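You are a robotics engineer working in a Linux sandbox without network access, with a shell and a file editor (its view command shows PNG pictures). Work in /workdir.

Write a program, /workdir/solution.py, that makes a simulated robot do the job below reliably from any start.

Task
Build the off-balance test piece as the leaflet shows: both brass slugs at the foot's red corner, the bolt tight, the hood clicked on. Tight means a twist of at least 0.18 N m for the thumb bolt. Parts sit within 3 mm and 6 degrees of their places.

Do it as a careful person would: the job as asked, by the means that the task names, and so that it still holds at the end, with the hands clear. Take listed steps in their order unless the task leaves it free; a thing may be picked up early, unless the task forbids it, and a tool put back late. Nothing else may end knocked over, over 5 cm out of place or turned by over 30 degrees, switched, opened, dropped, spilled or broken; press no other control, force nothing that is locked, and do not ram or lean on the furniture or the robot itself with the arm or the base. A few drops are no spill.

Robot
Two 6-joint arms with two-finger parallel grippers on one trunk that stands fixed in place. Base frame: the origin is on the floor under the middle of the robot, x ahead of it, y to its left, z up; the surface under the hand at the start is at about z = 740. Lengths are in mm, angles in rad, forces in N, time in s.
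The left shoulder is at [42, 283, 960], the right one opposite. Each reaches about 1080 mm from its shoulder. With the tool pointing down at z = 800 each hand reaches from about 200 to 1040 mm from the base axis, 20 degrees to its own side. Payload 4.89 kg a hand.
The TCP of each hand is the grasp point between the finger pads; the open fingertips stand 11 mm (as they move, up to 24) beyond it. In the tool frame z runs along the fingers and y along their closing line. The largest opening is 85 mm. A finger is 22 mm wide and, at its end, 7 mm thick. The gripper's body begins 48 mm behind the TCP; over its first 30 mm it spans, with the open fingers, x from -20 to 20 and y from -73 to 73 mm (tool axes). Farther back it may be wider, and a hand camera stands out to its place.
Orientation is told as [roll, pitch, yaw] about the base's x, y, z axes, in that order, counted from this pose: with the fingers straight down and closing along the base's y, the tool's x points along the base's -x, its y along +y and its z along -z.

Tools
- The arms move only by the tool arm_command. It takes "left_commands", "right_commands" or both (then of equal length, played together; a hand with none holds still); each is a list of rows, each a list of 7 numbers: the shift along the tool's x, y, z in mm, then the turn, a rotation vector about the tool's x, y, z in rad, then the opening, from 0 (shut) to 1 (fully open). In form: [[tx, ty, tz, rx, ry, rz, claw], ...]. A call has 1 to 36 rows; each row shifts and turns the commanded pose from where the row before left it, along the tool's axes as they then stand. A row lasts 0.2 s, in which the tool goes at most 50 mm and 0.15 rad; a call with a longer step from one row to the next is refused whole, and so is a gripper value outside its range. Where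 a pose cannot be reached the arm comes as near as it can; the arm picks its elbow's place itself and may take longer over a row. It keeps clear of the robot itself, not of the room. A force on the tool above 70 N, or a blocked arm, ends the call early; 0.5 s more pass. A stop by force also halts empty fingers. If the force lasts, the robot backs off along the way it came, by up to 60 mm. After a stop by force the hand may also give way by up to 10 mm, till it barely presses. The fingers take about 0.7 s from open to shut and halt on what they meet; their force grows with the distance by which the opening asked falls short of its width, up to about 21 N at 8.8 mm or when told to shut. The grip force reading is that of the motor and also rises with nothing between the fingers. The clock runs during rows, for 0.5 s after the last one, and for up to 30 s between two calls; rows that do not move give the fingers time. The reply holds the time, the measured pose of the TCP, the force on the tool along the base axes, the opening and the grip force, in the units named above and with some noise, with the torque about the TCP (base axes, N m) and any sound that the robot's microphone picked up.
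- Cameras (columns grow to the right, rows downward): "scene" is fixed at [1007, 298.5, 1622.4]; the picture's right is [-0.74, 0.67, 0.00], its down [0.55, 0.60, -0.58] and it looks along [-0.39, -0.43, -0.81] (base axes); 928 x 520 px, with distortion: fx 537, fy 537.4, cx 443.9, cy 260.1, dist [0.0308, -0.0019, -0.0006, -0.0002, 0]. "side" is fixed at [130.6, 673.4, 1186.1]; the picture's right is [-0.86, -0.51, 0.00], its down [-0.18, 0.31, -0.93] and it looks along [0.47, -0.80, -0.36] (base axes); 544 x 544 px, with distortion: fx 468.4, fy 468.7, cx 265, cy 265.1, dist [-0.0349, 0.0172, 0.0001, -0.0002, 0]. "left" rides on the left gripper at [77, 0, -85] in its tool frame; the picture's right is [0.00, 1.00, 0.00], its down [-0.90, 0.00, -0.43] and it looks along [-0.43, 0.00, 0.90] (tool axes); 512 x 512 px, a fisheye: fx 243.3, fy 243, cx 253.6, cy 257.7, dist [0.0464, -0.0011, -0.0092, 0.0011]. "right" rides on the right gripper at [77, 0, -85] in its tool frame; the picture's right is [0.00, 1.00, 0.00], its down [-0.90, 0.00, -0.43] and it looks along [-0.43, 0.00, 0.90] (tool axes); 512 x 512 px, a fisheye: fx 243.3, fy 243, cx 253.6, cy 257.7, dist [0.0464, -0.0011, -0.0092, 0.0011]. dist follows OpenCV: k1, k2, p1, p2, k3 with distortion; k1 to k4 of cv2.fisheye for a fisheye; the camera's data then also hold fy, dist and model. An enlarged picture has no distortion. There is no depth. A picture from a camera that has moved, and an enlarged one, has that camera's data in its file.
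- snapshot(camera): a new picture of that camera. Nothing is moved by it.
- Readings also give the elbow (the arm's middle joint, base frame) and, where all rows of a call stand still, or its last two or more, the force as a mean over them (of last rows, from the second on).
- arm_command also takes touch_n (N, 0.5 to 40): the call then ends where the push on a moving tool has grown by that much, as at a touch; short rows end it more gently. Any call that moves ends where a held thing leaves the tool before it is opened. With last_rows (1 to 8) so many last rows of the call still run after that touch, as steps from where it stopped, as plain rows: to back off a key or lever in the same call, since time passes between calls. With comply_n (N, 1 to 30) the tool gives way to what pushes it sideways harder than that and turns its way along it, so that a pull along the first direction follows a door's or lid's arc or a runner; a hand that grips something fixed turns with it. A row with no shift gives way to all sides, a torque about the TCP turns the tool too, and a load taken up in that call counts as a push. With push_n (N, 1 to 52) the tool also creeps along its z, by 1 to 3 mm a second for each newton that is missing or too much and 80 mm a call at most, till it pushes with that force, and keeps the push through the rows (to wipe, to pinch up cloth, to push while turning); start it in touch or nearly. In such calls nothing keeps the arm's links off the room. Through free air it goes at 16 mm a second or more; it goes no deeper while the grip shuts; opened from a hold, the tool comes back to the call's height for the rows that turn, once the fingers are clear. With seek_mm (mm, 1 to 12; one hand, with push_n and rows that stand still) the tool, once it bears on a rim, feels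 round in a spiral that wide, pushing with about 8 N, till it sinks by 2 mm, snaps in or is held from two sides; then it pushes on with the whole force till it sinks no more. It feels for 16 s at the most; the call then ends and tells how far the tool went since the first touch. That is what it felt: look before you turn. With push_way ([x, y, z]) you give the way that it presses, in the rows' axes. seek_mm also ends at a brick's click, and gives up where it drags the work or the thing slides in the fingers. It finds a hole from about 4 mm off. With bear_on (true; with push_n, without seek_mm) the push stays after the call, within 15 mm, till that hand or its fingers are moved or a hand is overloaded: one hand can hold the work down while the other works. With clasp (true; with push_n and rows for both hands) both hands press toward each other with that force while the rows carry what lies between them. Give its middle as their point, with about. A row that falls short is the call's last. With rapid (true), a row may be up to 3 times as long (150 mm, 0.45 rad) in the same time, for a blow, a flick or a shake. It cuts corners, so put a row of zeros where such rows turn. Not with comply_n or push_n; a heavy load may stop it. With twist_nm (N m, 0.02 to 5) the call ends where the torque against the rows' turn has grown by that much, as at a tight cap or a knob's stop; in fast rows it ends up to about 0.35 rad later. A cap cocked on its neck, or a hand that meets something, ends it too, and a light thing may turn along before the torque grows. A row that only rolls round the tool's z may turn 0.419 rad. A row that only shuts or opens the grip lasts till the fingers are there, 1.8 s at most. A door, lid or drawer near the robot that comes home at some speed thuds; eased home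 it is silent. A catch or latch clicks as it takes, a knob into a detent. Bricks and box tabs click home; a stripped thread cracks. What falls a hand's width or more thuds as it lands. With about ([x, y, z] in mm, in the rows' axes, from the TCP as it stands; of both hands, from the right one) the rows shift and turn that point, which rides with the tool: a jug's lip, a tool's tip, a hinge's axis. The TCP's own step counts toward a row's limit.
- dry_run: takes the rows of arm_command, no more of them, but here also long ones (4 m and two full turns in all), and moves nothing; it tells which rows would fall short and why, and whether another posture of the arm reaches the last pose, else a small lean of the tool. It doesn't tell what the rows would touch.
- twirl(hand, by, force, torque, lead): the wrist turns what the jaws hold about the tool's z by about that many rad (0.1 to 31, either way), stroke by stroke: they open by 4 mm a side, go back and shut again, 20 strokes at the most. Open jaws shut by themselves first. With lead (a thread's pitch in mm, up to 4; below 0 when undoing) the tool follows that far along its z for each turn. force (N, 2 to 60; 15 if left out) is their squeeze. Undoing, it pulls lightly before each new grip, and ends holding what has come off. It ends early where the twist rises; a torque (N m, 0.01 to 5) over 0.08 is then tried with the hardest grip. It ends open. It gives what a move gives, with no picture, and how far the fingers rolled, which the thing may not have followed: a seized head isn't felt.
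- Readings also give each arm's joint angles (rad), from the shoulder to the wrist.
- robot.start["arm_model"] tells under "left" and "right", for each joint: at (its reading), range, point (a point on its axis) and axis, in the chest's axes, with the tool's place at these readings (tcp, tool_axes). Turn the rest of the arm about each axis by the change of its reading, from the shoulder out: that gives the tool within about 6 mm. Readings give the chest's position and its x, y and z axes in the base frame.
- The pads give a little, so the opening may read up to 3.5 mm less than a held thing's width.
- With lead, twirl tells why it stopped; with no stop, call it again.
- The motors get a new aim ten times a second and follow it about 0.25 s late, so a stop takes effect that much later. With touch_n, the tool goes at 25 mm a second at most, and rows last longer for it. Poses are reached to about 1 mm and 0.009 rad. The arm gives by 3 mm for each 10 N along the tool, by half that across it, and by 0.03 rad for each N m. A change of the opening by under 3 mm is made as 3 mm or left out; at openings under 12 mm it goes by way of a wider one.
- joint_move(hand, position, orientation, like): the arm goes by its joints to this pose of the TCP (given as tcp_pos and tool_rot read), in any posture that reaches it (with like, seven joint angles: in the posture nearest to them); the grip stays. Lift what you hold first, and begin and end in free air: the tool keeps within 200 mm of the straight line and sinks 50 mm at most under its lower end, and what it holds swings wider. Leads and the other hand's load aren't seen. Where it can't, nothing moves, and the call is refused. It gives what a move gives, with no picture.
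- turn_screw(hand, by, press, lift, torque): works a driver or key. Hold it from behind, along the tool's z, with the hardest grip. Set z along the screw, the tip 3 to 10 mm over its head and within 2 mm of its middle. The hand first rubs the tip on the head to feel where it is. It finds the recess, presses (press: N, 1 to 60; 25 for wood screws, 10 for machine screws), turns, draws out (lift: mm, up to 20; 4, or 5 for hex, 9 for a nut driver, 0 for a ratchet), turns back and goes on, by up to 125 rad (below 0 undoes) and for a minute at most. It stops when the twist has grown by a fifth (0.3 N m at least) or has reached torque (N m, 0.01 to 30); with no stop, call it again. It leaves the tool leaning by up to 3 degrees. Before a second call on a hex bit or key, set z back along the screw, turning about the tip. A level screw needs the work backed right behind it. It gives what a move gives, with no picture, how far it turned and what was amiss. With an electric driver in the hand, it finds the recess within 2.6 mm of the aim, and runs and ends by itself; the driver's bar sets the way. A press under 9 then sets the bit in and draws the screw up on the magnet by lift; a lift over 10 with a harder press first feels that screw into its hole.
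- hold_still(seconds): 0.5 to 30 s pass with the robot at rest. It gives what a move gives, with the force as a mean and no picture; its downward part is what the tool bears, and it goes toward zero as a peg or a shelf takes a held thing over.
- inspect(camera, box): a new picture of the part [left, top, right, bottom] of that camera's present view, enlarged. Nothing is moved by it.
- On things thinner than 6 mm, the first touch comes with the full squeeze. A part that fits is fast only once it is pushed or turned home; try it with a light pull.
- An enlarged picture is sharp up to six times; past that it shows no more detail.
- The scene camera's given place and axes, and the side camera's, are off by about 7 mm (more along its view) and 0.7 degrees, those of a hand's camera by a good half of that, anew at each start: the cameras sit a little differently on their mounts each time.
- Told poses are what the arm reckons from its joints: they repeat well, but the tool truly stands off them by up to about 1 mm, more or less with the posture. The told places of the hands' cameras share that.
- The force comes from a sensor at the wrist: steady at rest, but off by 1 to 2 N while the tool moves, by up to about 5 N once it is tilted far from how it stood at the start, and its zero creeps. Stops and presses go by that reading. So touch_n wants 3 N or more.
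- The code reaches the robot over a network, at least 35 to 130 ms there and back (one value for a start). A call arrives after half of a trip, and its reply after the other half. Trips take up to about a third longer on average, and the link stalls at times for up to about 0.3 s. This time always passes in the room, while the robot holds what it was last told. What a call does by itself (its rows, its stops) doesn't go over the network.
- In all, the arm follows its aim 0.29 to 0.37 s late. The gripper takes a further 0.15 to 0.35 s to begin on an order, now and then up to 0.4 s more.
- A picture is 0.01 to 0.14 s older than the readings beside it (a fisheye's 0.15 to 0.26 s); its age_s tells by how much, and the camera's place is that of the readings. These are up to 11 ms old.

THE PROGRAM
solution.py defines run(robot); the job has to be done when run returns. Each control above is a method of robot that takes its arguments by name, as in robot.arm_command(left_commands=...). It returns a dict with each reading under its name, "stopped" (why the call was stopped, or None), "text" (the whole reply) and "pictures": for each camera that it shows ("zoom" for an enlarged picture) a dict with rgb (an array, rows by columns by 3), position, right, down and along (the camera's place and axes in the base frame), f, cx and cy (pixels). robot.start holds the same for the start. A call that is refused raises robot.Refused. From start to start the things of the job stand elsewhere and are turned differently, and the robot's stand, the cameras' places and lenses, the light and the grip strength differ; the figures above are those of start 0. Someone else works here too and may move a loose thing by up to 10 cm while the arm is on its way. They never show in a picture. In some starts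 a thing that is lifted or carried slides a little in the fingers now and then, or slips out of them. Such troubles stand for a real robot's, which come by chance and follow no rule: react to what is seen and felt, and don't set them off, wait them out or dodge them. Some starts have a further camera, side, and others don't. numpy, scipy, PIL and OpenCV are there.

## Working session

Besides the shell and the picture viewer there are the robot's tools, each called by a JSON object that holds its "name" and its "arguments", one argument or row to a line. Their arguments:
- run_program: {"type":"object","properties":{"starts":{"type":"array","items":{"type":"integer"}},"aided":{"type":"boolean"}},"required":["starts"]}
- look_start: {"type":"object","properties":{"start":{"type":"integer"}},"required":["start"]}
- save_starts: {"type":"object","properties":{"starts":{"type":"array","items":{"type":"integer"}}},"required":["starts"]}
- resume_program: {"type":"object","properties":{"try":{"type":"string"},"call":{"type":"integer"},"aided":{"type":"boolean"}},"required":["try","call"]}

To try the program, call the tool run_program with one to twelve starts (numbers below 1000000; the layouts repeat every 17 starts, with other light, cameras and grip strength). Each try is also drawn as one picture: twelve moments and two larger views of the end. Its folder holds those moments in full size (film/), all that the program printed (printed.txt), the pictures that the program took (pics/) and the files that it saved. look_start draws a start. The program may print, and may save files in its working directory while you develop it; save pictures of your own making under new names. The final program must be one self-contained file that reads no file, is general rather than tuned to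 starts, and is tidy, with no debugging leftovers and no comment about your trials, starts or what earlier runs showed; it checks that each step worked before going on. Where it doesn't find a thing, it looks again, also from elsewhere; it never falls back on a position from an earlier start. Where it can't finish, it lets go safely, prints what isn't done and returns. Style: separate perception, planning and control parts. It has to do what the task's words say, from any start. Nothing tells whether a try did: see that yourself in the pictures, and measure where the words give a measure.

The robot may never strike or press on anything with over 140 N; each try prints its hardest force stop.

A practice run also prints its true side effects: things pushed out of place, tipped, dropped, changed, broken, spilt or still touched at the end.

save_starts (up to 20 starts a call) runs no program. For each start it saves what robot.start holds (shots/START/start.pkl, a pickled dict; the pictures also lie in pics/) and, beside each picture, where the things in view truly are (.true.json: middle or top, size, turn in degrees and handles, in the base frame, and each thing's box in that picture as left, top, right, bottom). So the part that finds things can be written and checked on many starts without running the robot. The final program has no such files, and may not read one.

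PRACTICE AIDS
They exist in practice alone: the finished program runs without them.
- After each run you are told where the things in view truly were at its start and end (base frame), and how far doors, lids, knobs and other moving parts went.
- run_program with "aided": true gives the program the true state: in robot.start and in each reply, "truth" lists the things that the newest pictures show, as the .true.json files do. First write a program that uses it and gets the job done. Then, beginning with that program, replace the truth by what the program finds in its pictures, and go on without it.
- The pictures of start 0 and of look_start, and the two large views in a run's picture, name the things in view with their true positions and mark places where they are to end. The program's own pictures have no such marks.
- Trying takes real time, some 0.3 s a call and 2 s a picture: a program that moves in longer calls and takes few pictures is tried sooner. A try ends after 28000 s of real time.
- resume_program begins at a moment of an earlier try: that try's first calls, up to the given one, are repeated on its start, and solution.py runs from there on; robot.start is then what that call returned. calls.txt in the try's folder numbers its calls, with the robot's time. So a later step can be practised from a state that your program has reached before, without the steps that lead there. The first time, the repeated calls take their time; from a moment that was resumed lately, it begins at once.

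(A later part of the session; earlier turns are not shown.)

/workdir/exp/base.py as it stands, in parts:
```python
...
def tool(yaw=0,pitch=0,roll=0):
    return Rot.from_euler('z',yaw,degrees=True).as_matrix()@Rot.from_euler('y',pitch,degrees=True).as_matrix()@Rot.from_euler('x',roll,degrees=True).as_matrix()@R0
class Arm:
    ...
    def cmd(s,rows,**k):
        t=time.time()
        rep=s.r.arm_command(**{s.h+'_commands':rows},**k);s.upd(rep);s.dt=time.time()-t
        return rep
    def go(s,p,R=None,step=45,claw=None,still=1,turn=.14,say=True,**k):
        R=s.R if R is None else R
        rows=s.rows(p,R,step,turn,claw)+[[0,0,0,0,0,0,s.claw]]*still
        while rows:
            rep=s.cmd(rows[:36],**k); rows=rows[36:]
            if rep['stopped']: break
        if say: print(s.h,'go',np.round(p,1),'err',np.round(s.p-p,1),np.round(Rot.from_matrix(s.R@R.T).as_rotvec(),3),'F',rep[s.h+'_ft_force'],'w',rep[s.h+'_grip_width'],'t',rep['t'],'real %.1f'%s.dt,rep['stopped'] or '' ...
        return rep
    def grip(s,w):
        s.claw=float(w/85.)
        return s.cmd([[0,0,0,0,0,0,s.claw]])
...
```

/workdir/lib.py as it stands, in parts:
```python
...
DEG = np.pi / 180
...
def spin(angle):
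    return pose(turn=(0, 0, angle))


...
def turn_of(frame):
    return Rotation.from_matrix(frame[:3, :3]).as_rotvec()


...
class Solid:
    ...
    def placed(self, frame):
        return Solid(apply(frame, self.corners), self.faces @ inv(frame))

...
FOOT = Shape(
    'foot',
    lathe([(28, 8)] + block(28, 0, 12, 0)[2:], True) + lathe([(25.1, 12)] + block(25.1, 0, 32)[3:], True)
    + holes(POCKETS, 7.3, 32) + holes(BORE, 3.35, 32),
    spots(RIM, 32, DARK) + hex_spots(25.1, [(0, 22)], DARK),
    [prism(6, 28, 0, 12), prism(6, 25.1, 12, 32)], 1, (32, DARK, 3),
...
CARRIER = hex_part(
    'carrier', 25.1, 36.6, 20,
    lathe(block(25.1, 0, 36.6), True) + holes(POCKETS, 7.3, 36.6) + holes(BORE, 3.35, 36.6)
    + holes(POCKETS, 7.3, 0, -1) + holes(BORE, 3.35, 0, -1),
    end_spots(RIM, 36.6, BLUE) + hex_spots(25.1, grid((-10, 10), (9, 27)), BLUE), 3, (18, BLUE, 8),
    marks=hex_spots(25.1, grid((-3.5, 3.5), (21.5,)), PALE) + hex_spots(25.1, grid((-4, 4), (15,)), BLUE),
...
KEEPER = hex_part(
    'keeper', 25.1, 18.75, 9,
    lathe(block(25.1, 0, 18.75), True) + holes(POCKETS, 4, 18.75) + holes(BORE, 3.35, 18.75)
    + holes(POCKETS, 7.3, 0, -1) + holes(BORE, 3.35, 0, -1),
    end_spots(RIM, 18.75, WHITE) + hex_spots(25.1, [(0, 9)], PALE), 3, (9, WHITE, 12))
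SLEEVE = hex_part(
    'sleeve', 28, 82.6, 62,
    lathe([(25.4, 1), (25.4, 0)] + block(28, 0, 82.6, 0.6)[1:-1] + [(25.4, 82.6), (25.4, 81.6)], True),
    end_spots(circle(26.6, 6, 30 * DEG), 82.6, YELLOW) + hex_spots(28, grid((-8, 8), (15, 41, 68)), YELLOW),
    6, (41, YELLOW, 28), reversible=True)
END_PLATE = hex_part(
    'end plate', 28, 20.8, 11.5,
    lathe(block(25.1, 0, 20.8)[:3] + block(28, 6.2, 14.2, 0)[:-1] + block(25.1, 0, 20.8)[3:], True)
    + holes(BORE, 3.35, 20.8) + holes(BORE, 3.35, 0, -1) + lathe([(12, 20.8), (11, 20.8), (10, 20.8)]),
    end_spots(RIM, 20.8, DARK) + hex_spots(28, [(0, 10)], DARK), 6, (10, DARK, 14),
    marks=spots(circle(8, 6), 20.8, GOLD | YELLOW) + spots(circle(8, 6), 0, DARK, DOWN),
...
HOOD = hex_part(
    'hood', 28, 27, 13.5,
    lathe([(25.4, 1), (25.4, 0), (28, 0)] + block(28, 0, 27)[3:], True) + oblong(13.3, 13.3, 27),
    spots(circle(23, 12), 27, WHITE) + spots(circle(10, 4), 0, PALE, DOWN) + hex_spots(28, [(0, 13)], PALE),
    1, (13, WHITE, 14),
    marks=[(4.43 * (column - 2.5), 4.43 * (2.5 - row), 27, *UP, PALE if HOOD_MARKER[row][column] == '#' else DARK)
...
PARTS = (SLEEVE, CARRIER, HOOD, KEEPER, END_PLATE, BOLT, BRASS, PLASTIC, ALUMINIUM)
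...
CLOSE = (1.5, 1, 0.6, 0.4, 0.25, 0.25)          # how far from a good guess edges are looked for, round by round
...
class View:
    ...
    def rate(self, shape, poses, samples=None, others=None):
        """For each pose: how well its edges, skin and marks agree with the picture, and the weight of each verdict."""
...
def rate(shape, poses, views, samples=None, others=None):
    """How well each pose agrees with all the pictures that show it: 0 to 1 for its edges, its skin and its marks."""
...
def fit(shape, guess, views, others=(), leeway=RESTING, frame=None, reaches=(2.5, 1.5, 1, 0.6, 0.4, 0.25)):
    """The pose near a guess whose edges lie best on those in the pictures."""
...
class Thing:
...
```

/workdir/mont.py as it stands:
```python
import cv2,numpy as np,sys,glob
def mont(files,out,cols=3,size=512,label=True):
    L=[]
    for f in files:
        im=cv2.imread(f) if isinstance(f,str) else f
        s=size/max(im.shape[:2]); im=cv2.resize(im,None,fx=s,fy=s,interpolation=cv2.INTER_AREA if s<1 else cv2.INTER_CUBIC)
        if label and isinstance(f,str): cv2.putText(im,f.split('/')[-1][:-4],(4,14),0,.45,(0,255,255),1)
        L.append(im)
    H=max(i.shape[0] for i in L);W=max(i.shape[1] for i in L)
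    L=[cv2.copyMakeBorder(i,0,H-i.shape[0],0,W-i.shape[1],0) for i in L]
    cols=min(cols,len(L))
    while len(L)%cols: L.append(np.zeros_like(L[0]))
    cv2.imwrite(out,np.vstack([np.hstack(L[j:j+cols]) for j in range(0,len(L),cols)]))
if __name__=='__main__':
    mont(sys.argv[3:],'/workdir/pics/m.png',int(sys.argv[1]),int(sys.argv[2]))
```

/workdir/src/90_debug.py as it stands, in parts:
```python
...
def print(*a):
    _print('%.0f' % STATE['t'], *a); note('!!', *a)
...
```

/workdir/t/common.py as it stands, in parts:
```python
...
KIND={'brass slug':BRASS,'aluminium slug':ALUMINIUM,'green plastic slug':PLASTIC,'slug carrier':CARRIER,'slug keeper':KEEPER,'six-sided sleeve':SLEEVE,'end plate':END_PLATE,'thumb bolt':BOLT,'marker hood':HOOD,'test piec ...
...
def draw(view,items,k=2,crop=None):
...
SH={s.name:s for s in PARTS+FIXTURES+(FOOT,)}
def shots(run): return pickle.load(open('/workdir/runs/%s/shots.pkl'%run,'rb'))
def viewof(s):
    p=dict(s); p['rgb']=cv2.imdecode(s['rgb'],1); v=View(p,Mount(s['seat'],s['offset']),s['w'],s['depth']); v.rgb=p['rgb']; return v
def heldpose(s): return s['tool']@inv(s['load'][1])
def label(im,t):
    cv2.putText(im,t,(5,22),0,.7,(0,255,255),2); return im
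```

```bash
cd /workdir; head -22 runs/012_start40/printed.txt | cut -c1-400; grep -o "truly, at the end.*" /dev/null; ls runs/012_start40
```

```text
t_joint angles: [0.405, 0.737, 0.0, 1.222, 1.96, 1.569, 0.171]
right_elbow: [320.0, -301.1, 1275.0]
chest position: [-0.2, -0.0, 959.9]
chest axes: [[1.0, 0.0, 0.0], [0.0, 1.0, 0.0], [0.0, 0.0, 1.0]]
fingers rolled: 15.289
strokes: 8
stopped: it turns too hard, or the strokes slip, at about 0.25 N m
[{'name': 'thumb bolt', 'centre': [695.0, 0.0, 821.0], 'size': [26.0, 26.0, 98.0], 'yaw': 73.0, 'tilt': 0, 'foot_top_z': [772.0, 870.0]}]
right go [ 6.953e+02 -5.000e-01  8.855e+02] err [-0.3 -0.2  0.2] [ 0.004 -0.002  0.004] F [-0.5, 0.8, -0.8] w 38.9 t 585.0 real 1.6 
bolt 73.0 z821.0 plate -30.0 z845.0 sleeve 150.0 z799.0 foot -90.0 z762.0
shut [-0.04, -0.08, 0.0] 21.7 bolt 73.0 z821.0 plate -30.0 z845.0 sleeve 150.0 z799.0 foot -90.0 z762.0
-2.9 [-0.01, 0.12, 0.09] bolt 70.0 z821.0 plate -32.0 z845.0 sleeve 149.0 z799.0 foot -91.0 z762.0
-6.5 [0.1, 0.1, 0.11] bolt 67.0 z821.0 plate -32.0 z845.0 sleeve 148.0 z799.0 foot -91.0 z762.0
-10.0 [0.14, 0.15, 0.17] bolt 64.0 z821.0 plate -33.0 z845.0 sleeve 148.0 z799.0 foot -91.0 z762.0
-13.4 [0.15, 0.13, 0.14] bolt 63.0 z821.0 plate -33.0 z845.0 sleeve 148.0 z799.0 foot -91.0 z762.0
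-16.6 [0.16, 0.15, 0.19] bolt 61.0 z821.0 plate -33.0 z845.0 sleeve 148.0 z799.0 foot -91.0 z762.0
-20.1 [0.15, 0.14, 0.19] bolt 59.0 z821.0 plate -33.0 z845.0 sleeve 148.0 z799.0 foot -91.0 z762.0
-23.7 [0.15, 0.19, 0.13] bolt 58.0 z821.0 plate -33.0 z845.0 sleeve 148.0 z799.0 foot -91.0 z762.0
-27.4 [0.14, 0.14, 0.12] bolt 57.0 z821.0 plate -33.0 z845.0 sleeve 148.0 z799.0 foot -91.0 z762.0
still [-0.01, -0.01, 0.06] bolt 57.0 z821.0 plate -33.0 z845.0 sleeve 148.0 z799.0 foot -91.0 z762.0
open bolt 57.0 z821.0 plate -33.0 z845.0 sleeve 148.0 z799.0 foot -91.0 z762.0
0.28 the twist at the wrist rose to the torque asked for None ['fingers rolled: 0.017', 'strokes: 2', 'stopped: the twist at the wrist rose to the torque asked for'] bolt 59.0 z821.0 plate -31.0 z845.0 sleeve 150.0 z799.0 foot -89.0 z762.0
calls.txt
film
film.png
pics
printed.txt
solution.py
```

```bash
cd /workdir && cat > exp/e9.py <<'EOF'
def run(robot):
    a=Arm(robot,'right')
    def tr():
        r=robot.inspect(camera='right',box=[160,160,350,350]); T={t['name'].split()[-1]:t for t in r['truth']}
        return 'rel %d (foot %d plate %d)'%(T['bolt']['yaw']-T['foot']['yaw'],T['foot']['yaw'],T['plate']['yaw'])
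    def yaw(): return np.degrees(a.rep['right_tool_rot'][2])
    def regrip():
        a.grip(39); a.go([695.3,-.5,885.5],tool(0),say=False); a.grip(0); a.cmd([[0]*7]*2)
    regrip(); print('begin',tr())
    for tq in (.08,.12,.16,.2,.24):
        y=yaw(); r=a.cmd([[0,0,0,0,0,-.02,0]]*25,twist_nm=tq); print('undo',tq,'rolled %.1f'%(yaw()-y),r['right_ft_torque'][2],bool(r['stopped']),tr())
        if not r['stopped']: break
        a.grip(39); a.grip(0)
    a.cmd([[0,0,0,0,0,-.1,0]]*7); print('loose',tr())
    for tq in (.05,.08,.11,.14,.17,.2,.23,.26,.26,.29,.32):
        regrip(); y=yaw()
        for _ in range(3):
            r=a.cmd([[0,0,0,0,0,.02,0]]*36,twist_nm=tq)
            if r['stopped']: break
        print('do',tq,'rolled %.1f'%(yaw()-y),r['right_ft_torque'][2],(r['stopped'] or '')[:90],r.get('heard'),tr())
EOF
cat exp/base.py exp/e9.py > solution.py
```

```text
(no output)
```

{"name": "resume_program", "arguments": {
  "try": "011_start40",
  "call": 201,
  "aided": true
}}

```text
start 40: the program ran to its end; ended at 701 s after 87 calls; force stops 0; side effects: tp bolt is still touched; picture: runs/013_start40/film.png
truly, at the start (base frame, mm): brass slug middle [590.0, 114.0, 756.0], turned 76.0 degrees; aluminium slug middle [557.0, 149.0, 756.0], turned -84.0 degrees; aluminium slug middle [730.0, 200.0, 761.0], turned -90.0 degrees; brass slug middle [730.0, 250.0, 761.0], turned -90.0 degrees; green plastic slug middle [589.0, 155.0, 756.0], turned 10.0 degrees; green plastic slug middle [730.0, 150.0, 761.0], turned -90.0 degrees; slug carrier middle [576.0, -23.0, 759.0], turned 11.0 degrees; slug keeper middle [815.0, 277.0, 750.0], turned 179.0 degrees; six-sided sleeve middle [616.0, -121.0, 781.0], turned 149.0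 degrees; end plate middle [853.0, 89.0, 751.0], turned 8.0 degrees; thumb bolt middle [839.0, -4.0, 748.0], turned 140.0 degrees; marker hood middle [723.0, -269.0, 753.0], turned -75.0 degrees; tennis ball middle [587.0, 383.0, 777.0], turned 125.0 degrees; test piece foot middle [695.0, 0.0, 762.0], turned -90.0 degrees; small red dish middle [587.0, 383.0, 750.0], turned -55.0 degrees
truly, at the end (base frame, mm): six-sided sleeve middle [695.0, 0.0, 799.0], turned 148.0 degrees; end plate middle [695.0, 0.0, 845.0], turned -33.0 degrees; thumb bolt middle [695.0, 0.0, 821.0], turned 62.0 degrees; marker hood middle [723.0, -269.0, 753.0], turned -75.0 degrees; test piece foot middle [695.0, 0.0, 762.0], turned -91.0 degrees; tennis ball middle [587.0, 383.0, 777.0], turned 125.0 degrees; test piece leaflet middle [1047.0, -10.0, 873.0], turned -96.0 degrees; small red dish middle [587.0, 383.0, 750.0], turned -55.0 degrees
begin rel 163 (foot -90 plate -30)
undo 0.08 rolled 1.0 0.04 True rel 163 (foot -89 plate -30)
undo 0.12 rolled 1.0 0.05 True rel 164 (foot -90 plate -30)
undo 0.16 rolled 1.4 0.04 True rel 164 (foot -90 plate -30)
undo 0.2 rolled 28.3 -0.16 False rel 190 (foot -89 plate -28)
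loose rel 231 (foot -89 plate -28)
do 0.05 rolled -0.6 -0.06 stopped in row 3 (right hand): the torque grew by the amount asked; the commanded pose is  None rel 231 (foot -90 plate -28)
do 0.08 rolled -2.1 -0.05 stopped in row 3 (right hand): the torque grew by the amount asked; the commanded pose is  None rel 230 (foot -91 plate -29)
do 0.11 rolled -1.9 -0.05 stopped in row 3 (right hand): the torque grew by the amount asked; the commanded pose is  None rel 228 (foot -91 plate -30)
do 0.14 rolled -19.0 -0.04 stopped in row 19 (right hand): the torque grew by the amount asked; the commanded pose is None rel 208 (foot -90 plate -29)
do 0.17 rolled -13.6 -0.06 stopped in row 13 (right hand): the torque grew by the amount asked; the commanded pose is None rel 196 (foot -91 plate -31)
do 0.2 rolled -13.7 -0.05 stopped in row 14 (right hand): the torque grew by the amount asked; the commanded pose is None rel 182 (foot -91 plate -31)
do 0.23 rolled -8.1 -0.05 stopped in row 9 (right hand): the torque grew by the amount asked; the commanded pose is  None rel 175 (foot -91 plate -32)
do 0.26 rolled -10.1 -0.05 stopped in row 11 (right hand): the torque grew by the amount asked; the commanded pose is None rel 169 (foot -90 plate -31)
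do 0.26 rolled -4.4 -0.04 stopped in row 5 (right hand): the torque grew by the amount asked; the commanded pose is  None rel 166 (foot -91 plate -33)
do 0.29 rolled -8.2 -0.05 stopped in row 10 (right hand): the torque grew by the amount asked; the commanded pose is None rel 157 (foot -90 plate -32)
do 0.32 rolled -8.0 -0.05 stopped in row 10 (right hand): the torque grew by the amount asked; the commanded pose is None rel 153 (foot -91 plate -33)
```

```bash
cd /workdir/t && cat > h1.py <<'EOF'
from common import *
ims=[]
for n in (35,36,37,38,40,63):
    S=shots('011_start%d'%n); i=[k for k,s in enumerate(S) if s['tag']=='hover' and s['load'] and s['load'][0]=='hood'][0]
    for s in (S[i-2],S[i]):
        v=viewof(s); th=[Thing(SH[k],p,l) for k,p,l in s['things']]; base=[t for t in th if t.shape is END_PLATE][0]; foot=[t for t in th if t.shape is FOOT][0]
        others=[x for t in th if not t.loose and t is not base for x in t.solids]
        if s['load']: others+=[x.placed(heldpose(s)) for x in HOOD.solids]
        T={t['name']:t for t in s['truth']}; y0=turn_of(base.pose)[2]/DEG
        out=[]
        for lee,re in (((2,2,.05,.001,.001,.03),CLOSE),((2,2,.05,.001,.001,.1),CLOSE),((2,2,.05,.001,.001,.3),(2,1.5,1.5,1,1,.6,.4,.25,.25))):
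            p=fit(END_PLATE,base.pose,[v],others,lee,reaches=re); out.append(turn_of(p@inv(base.pose))[2]/DEG)
        sc=[rate(END_PLATE,(p@spin(a*DEG))[None],[v],others=others)[0,0] for a in (-4,-2,0,2,4)]
        print(n,s['tag'],'true d',(T['end plate']['yaw']-y0+30)%60-30 if 'end plate' in T else None,'fits',np.array(out),np.array(sc))
        if n in (35,36,40): ims.append(draw(v,[(END_PLATE,p)],1))
cv2.imwrite('/workdir/pics/m.png',np.vstack([np.hstack(ims[0::2]),np.hstack(ims[1::2])]))
EOF
OMP_NUM_THREADS=1 python h1.py
```

```text
35 confirm true d -4.1192979838264705 fits [-1.27 -3.75 -3.85] [0.45 0.53 0.58 0.55 0.47]
35 hover true d -4.1192979838264705 fits [ 0.11 -3.69 -3.99] [0.25 0.28 0.29 0.29 0.28]
36 confirm true d -3.9885372743954477 fits [-1.13 -3.8  -3.92] [0.45 0.53 0.56 0.54 0.47]
36 hover true d -3.9885372743954477 fits [-0.16 -3.66 -3.92] [0.29 0.31 0.33 0.33 0.31]
37 confirm true d -3.9337816809768924 fits [-1.26 -4.37 -4.49] [0.46 0.54 0.58 0.55 0.47]
37 hover true d -3.9337816809768924 fits [-0.3  -0.67 -4.44] [0.27 0.3  0.31 0.3  0.28]
38 confirm true d -3.9149696653361588 fits [-1.39 -4.06 -4.18] [0.49 0.57 0.59 0.55 0.48]
38 hover true d -3.9149696653361588 fits [-0.36 -3.93 -4.1 ] [0.24 0.27 0.29 0.29 0.28]
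40 confirm true d -3.9153564602098996 fits [-0.82 -4.33 -4.46] [0.45 0.53 0.56 0.54 0.48]
40 hover true d -3.9153564602098996 fits [-0.15 -3.91 -4.5 ] [0.28 0.3  0.3  0.29 0.27]
63 confirm true d -2.965458871646497 fits [-1.21 -3.27 -3.35] [0.46 0.54 0.57 0.54 0.47]
63 hover true d -2.965458871646497 fits [-0.58 -3.4  -3.59] [0.27 0.29 0.31 0.29 0.27]
```

View /workdir/pics/m.png

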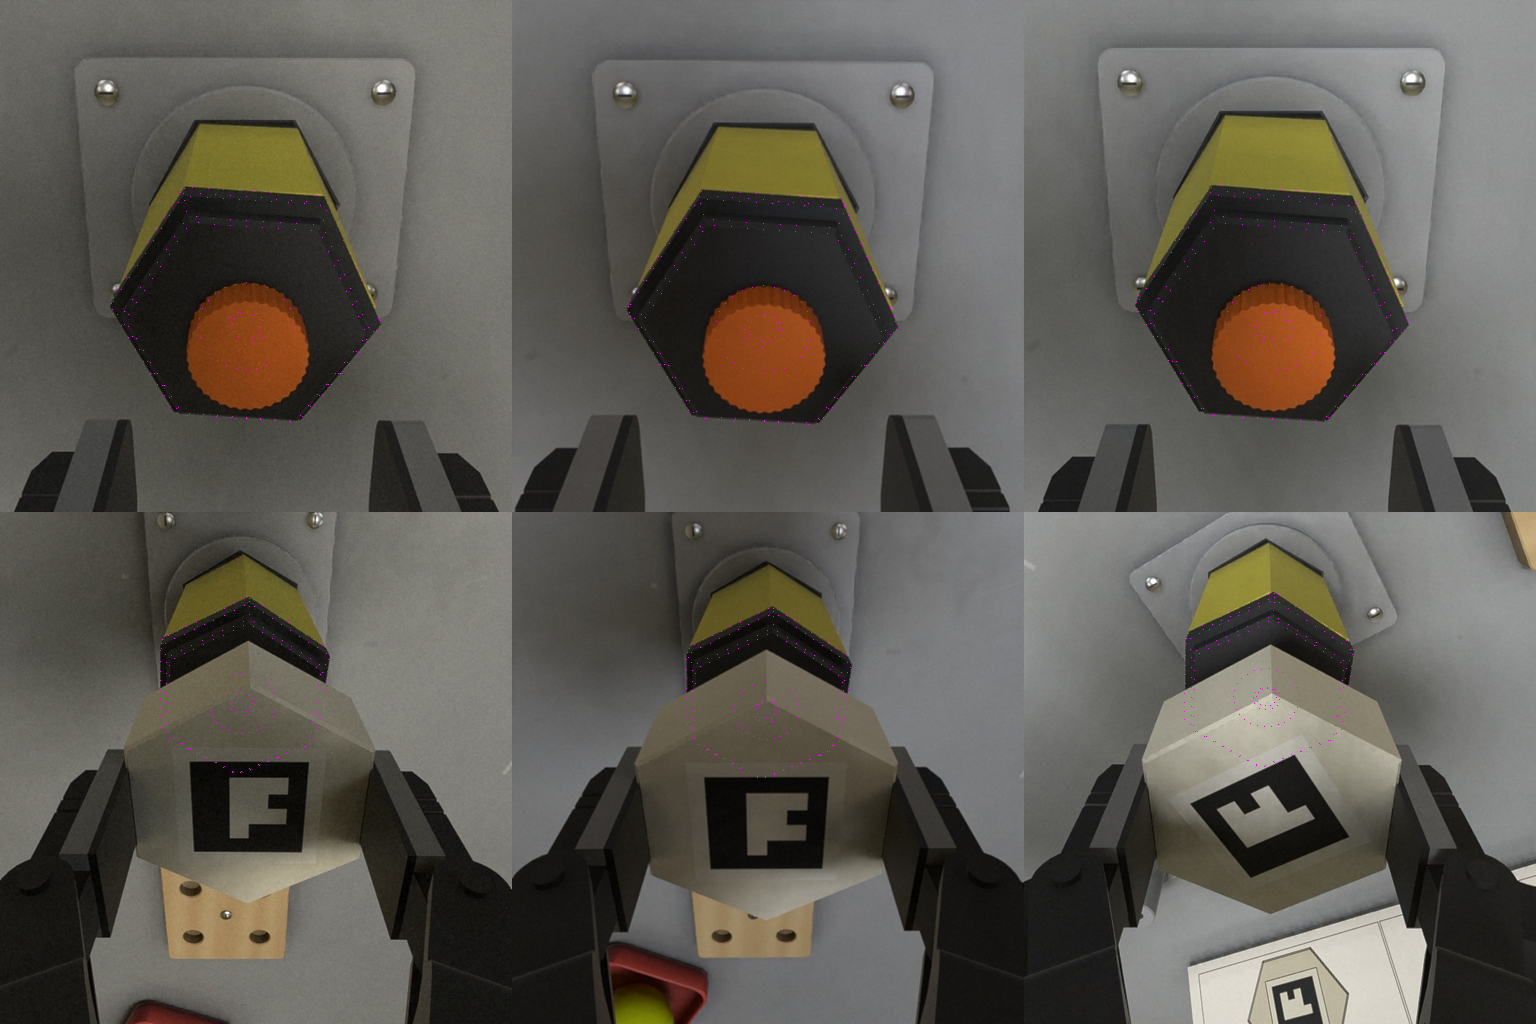

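```bash
cd /workdir/t && cat > h2.py <<'EOF'
from common import *
import collections; R=collections.defaultdict(list)
NAME={v:k for k,v in KIND.items()}
for n in (35,36,37,38,40,63):
    S=shots('011_start%d'%n); seen=False
    for s in S:
        if s['tag']!='hover' or not s['load']: continue
        if s['load'][0]=='hood':
            if seen: continue
            seen=True
        th=[Thing(SH[k],p,l) for k,p,l in s['things']]; foot=[t for t in th if t.shape is FOOT][0]
        if norm((heldpose(s)-foot.pose)[:2,3])>40: continue
        v=viewof(s); st=[t for t in th if not t.loose and t.shape in PARTS+(FOOT,)]
        base=max((t for t in st if t.shape.folds),key=lambda t:[FOOT,CARRIER,KEEPER,SLEEVE,END_PLATE].index(t.shape))
        others=[x for t in st if t is not base for x in t.solids]+[x.placed(heldpose(s)) for x in SH[s['load'][0]].solids]
        T={t['name']:t for t in s['truth']}; y0=turn_of(base.pose)[2]/DEG
        a=fit(base.shape,base.pose,[v],others,(2,2,.05,.001,.001,.03),reaches=CLOSE); b=fit(base.shape,base.pose,[v],others,(2,2,.05,.001,.001,.3),reaches=(2,1.5,1,1)+CLOSE[2:])
        tr=(T[NAME[base.shape]]['yaw']-y0+30)%60-30 if NAME[base.shape] in T else np.nan
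        R[s['load'][0],base.shape.name].append([tr,turn_of(a@inv(base.pose))[2]/DEG,turn_of(b@inv(base.pose))[2]/DEG,norm((a-b)[:2,3])])
for k,r in R.items():
    r=np.array(r); print(k); print(r.T.round(1))
EOF
OMP_NUM_THREADS=1 python h2.py; cd ..; for s in 35 36 37 38 40 63; do awk '/STEP hood/{exit} /STEP/{printf "\n%s ", $4} /push_n/{printf "P"} /seek/{printf "S"} /LOWER/{printf " %s", $0}' runs/011_start$s/log.txt | sed 's/[0-9.]* LOWER//' | grep P; done
```

```text
('aluminium slug', 'foot')
[[-0.1 -0.1  0.   0.   0.1  0.1  0.1  0.1  0.1  0.1  0.   0. ]
 [-0.   0.1 -0.  -0.   0.   0.  -0.   0.   0.1  0.3 -0.   0.1]
 [-0.   0.1 -0.  -0.   0.   0.  -0.   0.   0.1  0.3 -0.   0.1]
 [ 0.   0.   0.   0.   0.   0.   0.   0.   0.   0.   0.   0. ]]
('brass slug', 'foot')
[[-0.1  0.   0.1  0.1  0.1  0. ]
 [-0.   0.  -0.2 -0.2  0.2 -0. ]
 [-0.1 -0.  -0.2 -0.3  0.3 -0. ]
 [ 0.   0.   0.   0.   0.   0. ]]
('carrier', 'foot')
[[-0.1  0.   0.1  0.1  0.1  0. ]
 [ 0.1  0.  -0.1 -0.1  0.2 -0.2]
 [ 0.2  0.1 -0.2 -0.2  0.3 -0.2]
 [ 0.   0.   0.   0.   0.   0. ]]
('green slug', 'carrier')
[[-0.1 -0.1  0.   0.   0.1  0.1 -0.9 -0.9  0.1  0.1  0.   0. ]
 [ 0.2  0.   0.1  0.  -0.4 -0.4 -0.5 -1.3  0.   0.1  0.2 -0.1]
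 [ 0.2  0.   0.1  0.  -0.4 -0.4 -0.5 -1.4  0.   0.2  0.2 -0.2]
 [ 0.   0.   0.   0.   0.   0.   0.   0.   0.   0.   0.   0. ]]
('brass slug', 'carrier')
[[-0.1  1.   0.1 -1.9  0.1  0. ]
 [ 0.2  0.8 -0.  -1.3  0.2 -0.4]
 [ 0.2  0.9 -0.  -1.5  0.2 -0.5]
 [ 0.   0.   0.   0.   0.   0. ]]
('keeper', 'carrier')
[[-0.1  0.  -0.9 -0.9  0.1  0. ]
 [ 0.2  0.2 -0.5 -1.   0.3 -0.1]
 [ 0.3  0.3 -0.6 -1.7  0.4 -0.1]
 [ 0.   0.   0.   0.1  0.   0. ]]
('sleeve', 'keeper')
[[-0.1  0.  -0.9 -0.9  1.1  0. ]
 [-0.  -0.  -0.2 -0.3  0.3  0.1]
 [-0.   0.  -0.5 -1.3  0.8  0.1]
 [ 0.   0.   0.   0.1  0.1  0. ]]
('end plate', 'sleeve')
[[-0.1  0.   0.1  0.1  0.1  1. ]
 [-0.  -0.3 -0.1 -0.4  0.4  0.4]
 [-0.  -0.4 -0.1 -0.5  0.5  0.4]
 [ 0.   0.   0.   0.   0.   0. ]]
('bolt', 'end plate')
[[-0.1  0.   0.1  0.1  0.1  1. ]
 [ 0.1 -0.2 -0.1 -0.2  0.1  0.3]
 [ 0.1 -0.4 -0.1 -0.3  0.2  0.5]
 [ 0.   0.   0.   0.   0.   0. ]]
('hood', 'end plate')
[[-4.1 -4.  -3.9 -3.9 -3.9 -3. ]
 [ 0.1 -0.2 -0.3 -0.4 -0.1 -0.6]
 [-4.  -3.9 -4.  -4.1 -4.5 -3.6]
 [ 0.7  0.8  0.7  0.6  0.8  0.5]]
green P   True [ 0.   0.1  0.3 -0.2  0.2 -0.1]
aluminium P   True [ 0.4 -0.1 -0.1 -0.   0.3  0.1]
green P   True [ 0.6 -0.3  0.5 -0.   0.1  0.1]
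```

```bash
cd /workdir && awk '/STEP bolt/{f=1} f' runs/011_start40/log.txt | head -40 | cut -c1-170; cd t; cat > h3.py <<'EOF'
from common import *
run=sys.argv[1]; S=shots(run); ims=[label(cv2.imdecode(S[int(i)]['rgb'],1)[...,::-1].copy(),i+' '+S[int(i)]['tag']) for i in sys.argv[2:]]
while len(ims)%3: ims.append(ims[0]*0)
cv2.imwrite('/workdir/pics/m.png',np.vstack([np.hstack(ims[i:i+3]) for i in range(0,len(ims),3)]))
EOF
python h3.py 011_start40 52 53 54
```

```text
 353.0 ==== STEP bolt
 353.0 PLAN bolt [838.7  -4.4 748.8] right table [ 521.3 -270.   743.2] w 26 tilts 16 7 q7 [-55.3  -1.7]
 361.3     l 20  [ 449.6  550.8 1050. ] F [0.2, -0.9, -0.6] Tz -0.01 w 69.3  
 366.8     r 22  [859.2 -44.1 815.6] F [-0.8, 0.2, 0.5] Tz 0.02 w 38.9  
 366.8   shot 52 look_closely
 366.8 REFINE bolt 0.47 [-0.2  0.2 -0.  -0.  -0.  -0.1] tilt 83.5
 366.8 TRUE [838.6  -4.6 748.8] [([839.0, -4.0, 748.0], 140.0, 83)]
 366.8 PLAN bolt [838.6  -4.6 748.8] right table [ 521.3 -270.   743.2] w 26 tilts 16 7 q7 [-55.5  -1.7]
 373.3     r 12 {'touch_n': 5} [868.3 -35.1 772.3] F [-0.3, -0.7, -0.3] Tz 0.05 w 38.9  
 374.6     r 1  [868.4 -35.2 772.4] F [-0.6, 0.0, 0.0] Tz 0.02 w 26.1  
 380.0     r 23  [ 612.8 -270.7  788.1] F [-0.3, -0.3, -0.8] Tz 0.03 w 26.1  
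 380.0   shot 53 hover
 380.0 INHAND bolt [-0.1 -0.2  1.2  0.  -0.  -0.1] edges 0.36
 380.0 GOAL [0. 0. 0. 0. 0. 0.]
 381.4     r 3  [ 612.5 -269.8  788.1] F [-0.4, 0.0, -0.8] Tz 0.01 w 26.1  
 383.6     r 7 {'touch_n': 4} [ 612.3 -269.8  773.1] F [-0.3, 0.0, 0.7] Tz 0.02 w 26.1 stopped in row 7 (right hand): the force on the tool changed by as much as was aske
 383.6 LOWER True [ 0.4  0.1 -1.1  0.2 -0.2 -0. ]
 384.8     r 1  [ 612.3 -269.8  773.1] F [-0.9, -0.2, 0.3] Tz 0.02 w 38.9  
 386.1     r 3  [ 612.3 -270.   818.2] F [-0.7, 0.2, -0.6] Tz -0.01 w 38.9  
 386.1 PLAN bolt [ 570.  -270.   748.8] right final w 26 tilts 38 45 q7 [-1. 21.]
 389.4     r 12  [ 626.  -271.1  813.6] F [0.0, 2.0, -0.4] Tz 0.12 w 38.9  
 389.4   shot 54 look_closely
 389.4 REFINE bolt 0.01 [-0.3  0.4 -0.  -0.  -0.  -0.5] tilt 83.5
 389.4 !! the bolt is not where it was
 391.2     r 1  [ 626.  -271.1  813.6] F [-0.2, 2.0, -0.5] Tz 0.12 w 84.8  
 396.6     r 23  [ 608.2 -205.9  969.8] F [-0.2, 0.0, -1.4] Tz -0.02 w 84.8  
 396.6   shot 55 look_round
 401.9     r 22  [ 496.2 -270.1  969.2] F [-0.5, 0.5, -0.3] Tz -0.02 w 84.8  
 401.9   shot 56 look_round
 407.2     r 22  [ 608.1 -335.   969.5] F [-0.6, -0.1, -0.1] Tz 0.0 w 84.8  
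 407.2   shot 57 look_round
 407.2 STOCK missing [] bol[ 570 -257  749]84 hoo[ 723 -269  753]0
 407.2 PLAN bolt [ 569.5 -257.   748.8] right final w 26 tilts 39 45 q7 [ 6. 21.]
 414.4     r 21  [ 623.7 -245.1  813.4] F [0.0, 2.0, -0.6] Tz 0.13 w 39.3  
 414.4   shot 58 look_closely
 414.4 REFINE bolt 0.41 [ 0.   0.2  0.   0.   0.  -0.1] tilt 83.5
 414.4 TRUE [ 568.8 -256.3  748.8] [([569.0, -255.0, 748.0], 99.0, 83)]
 414.4 PLAN bolt [ 568.8 -256.3  748.8] right final w 26 tilts 39 45 q7 [ 4.9 21. ]
 417.4     r 10 {'touch_n': 5} [ 624.4 -245.   768.6] F [-0.3, 0.6, 0.3] Tz 0.02 w 39.3  
 418.6     r 1  [ 624.3 -245.   768.7] F [0.2, 0.9, 0.2] Tz 0.05 w 25.7  
```

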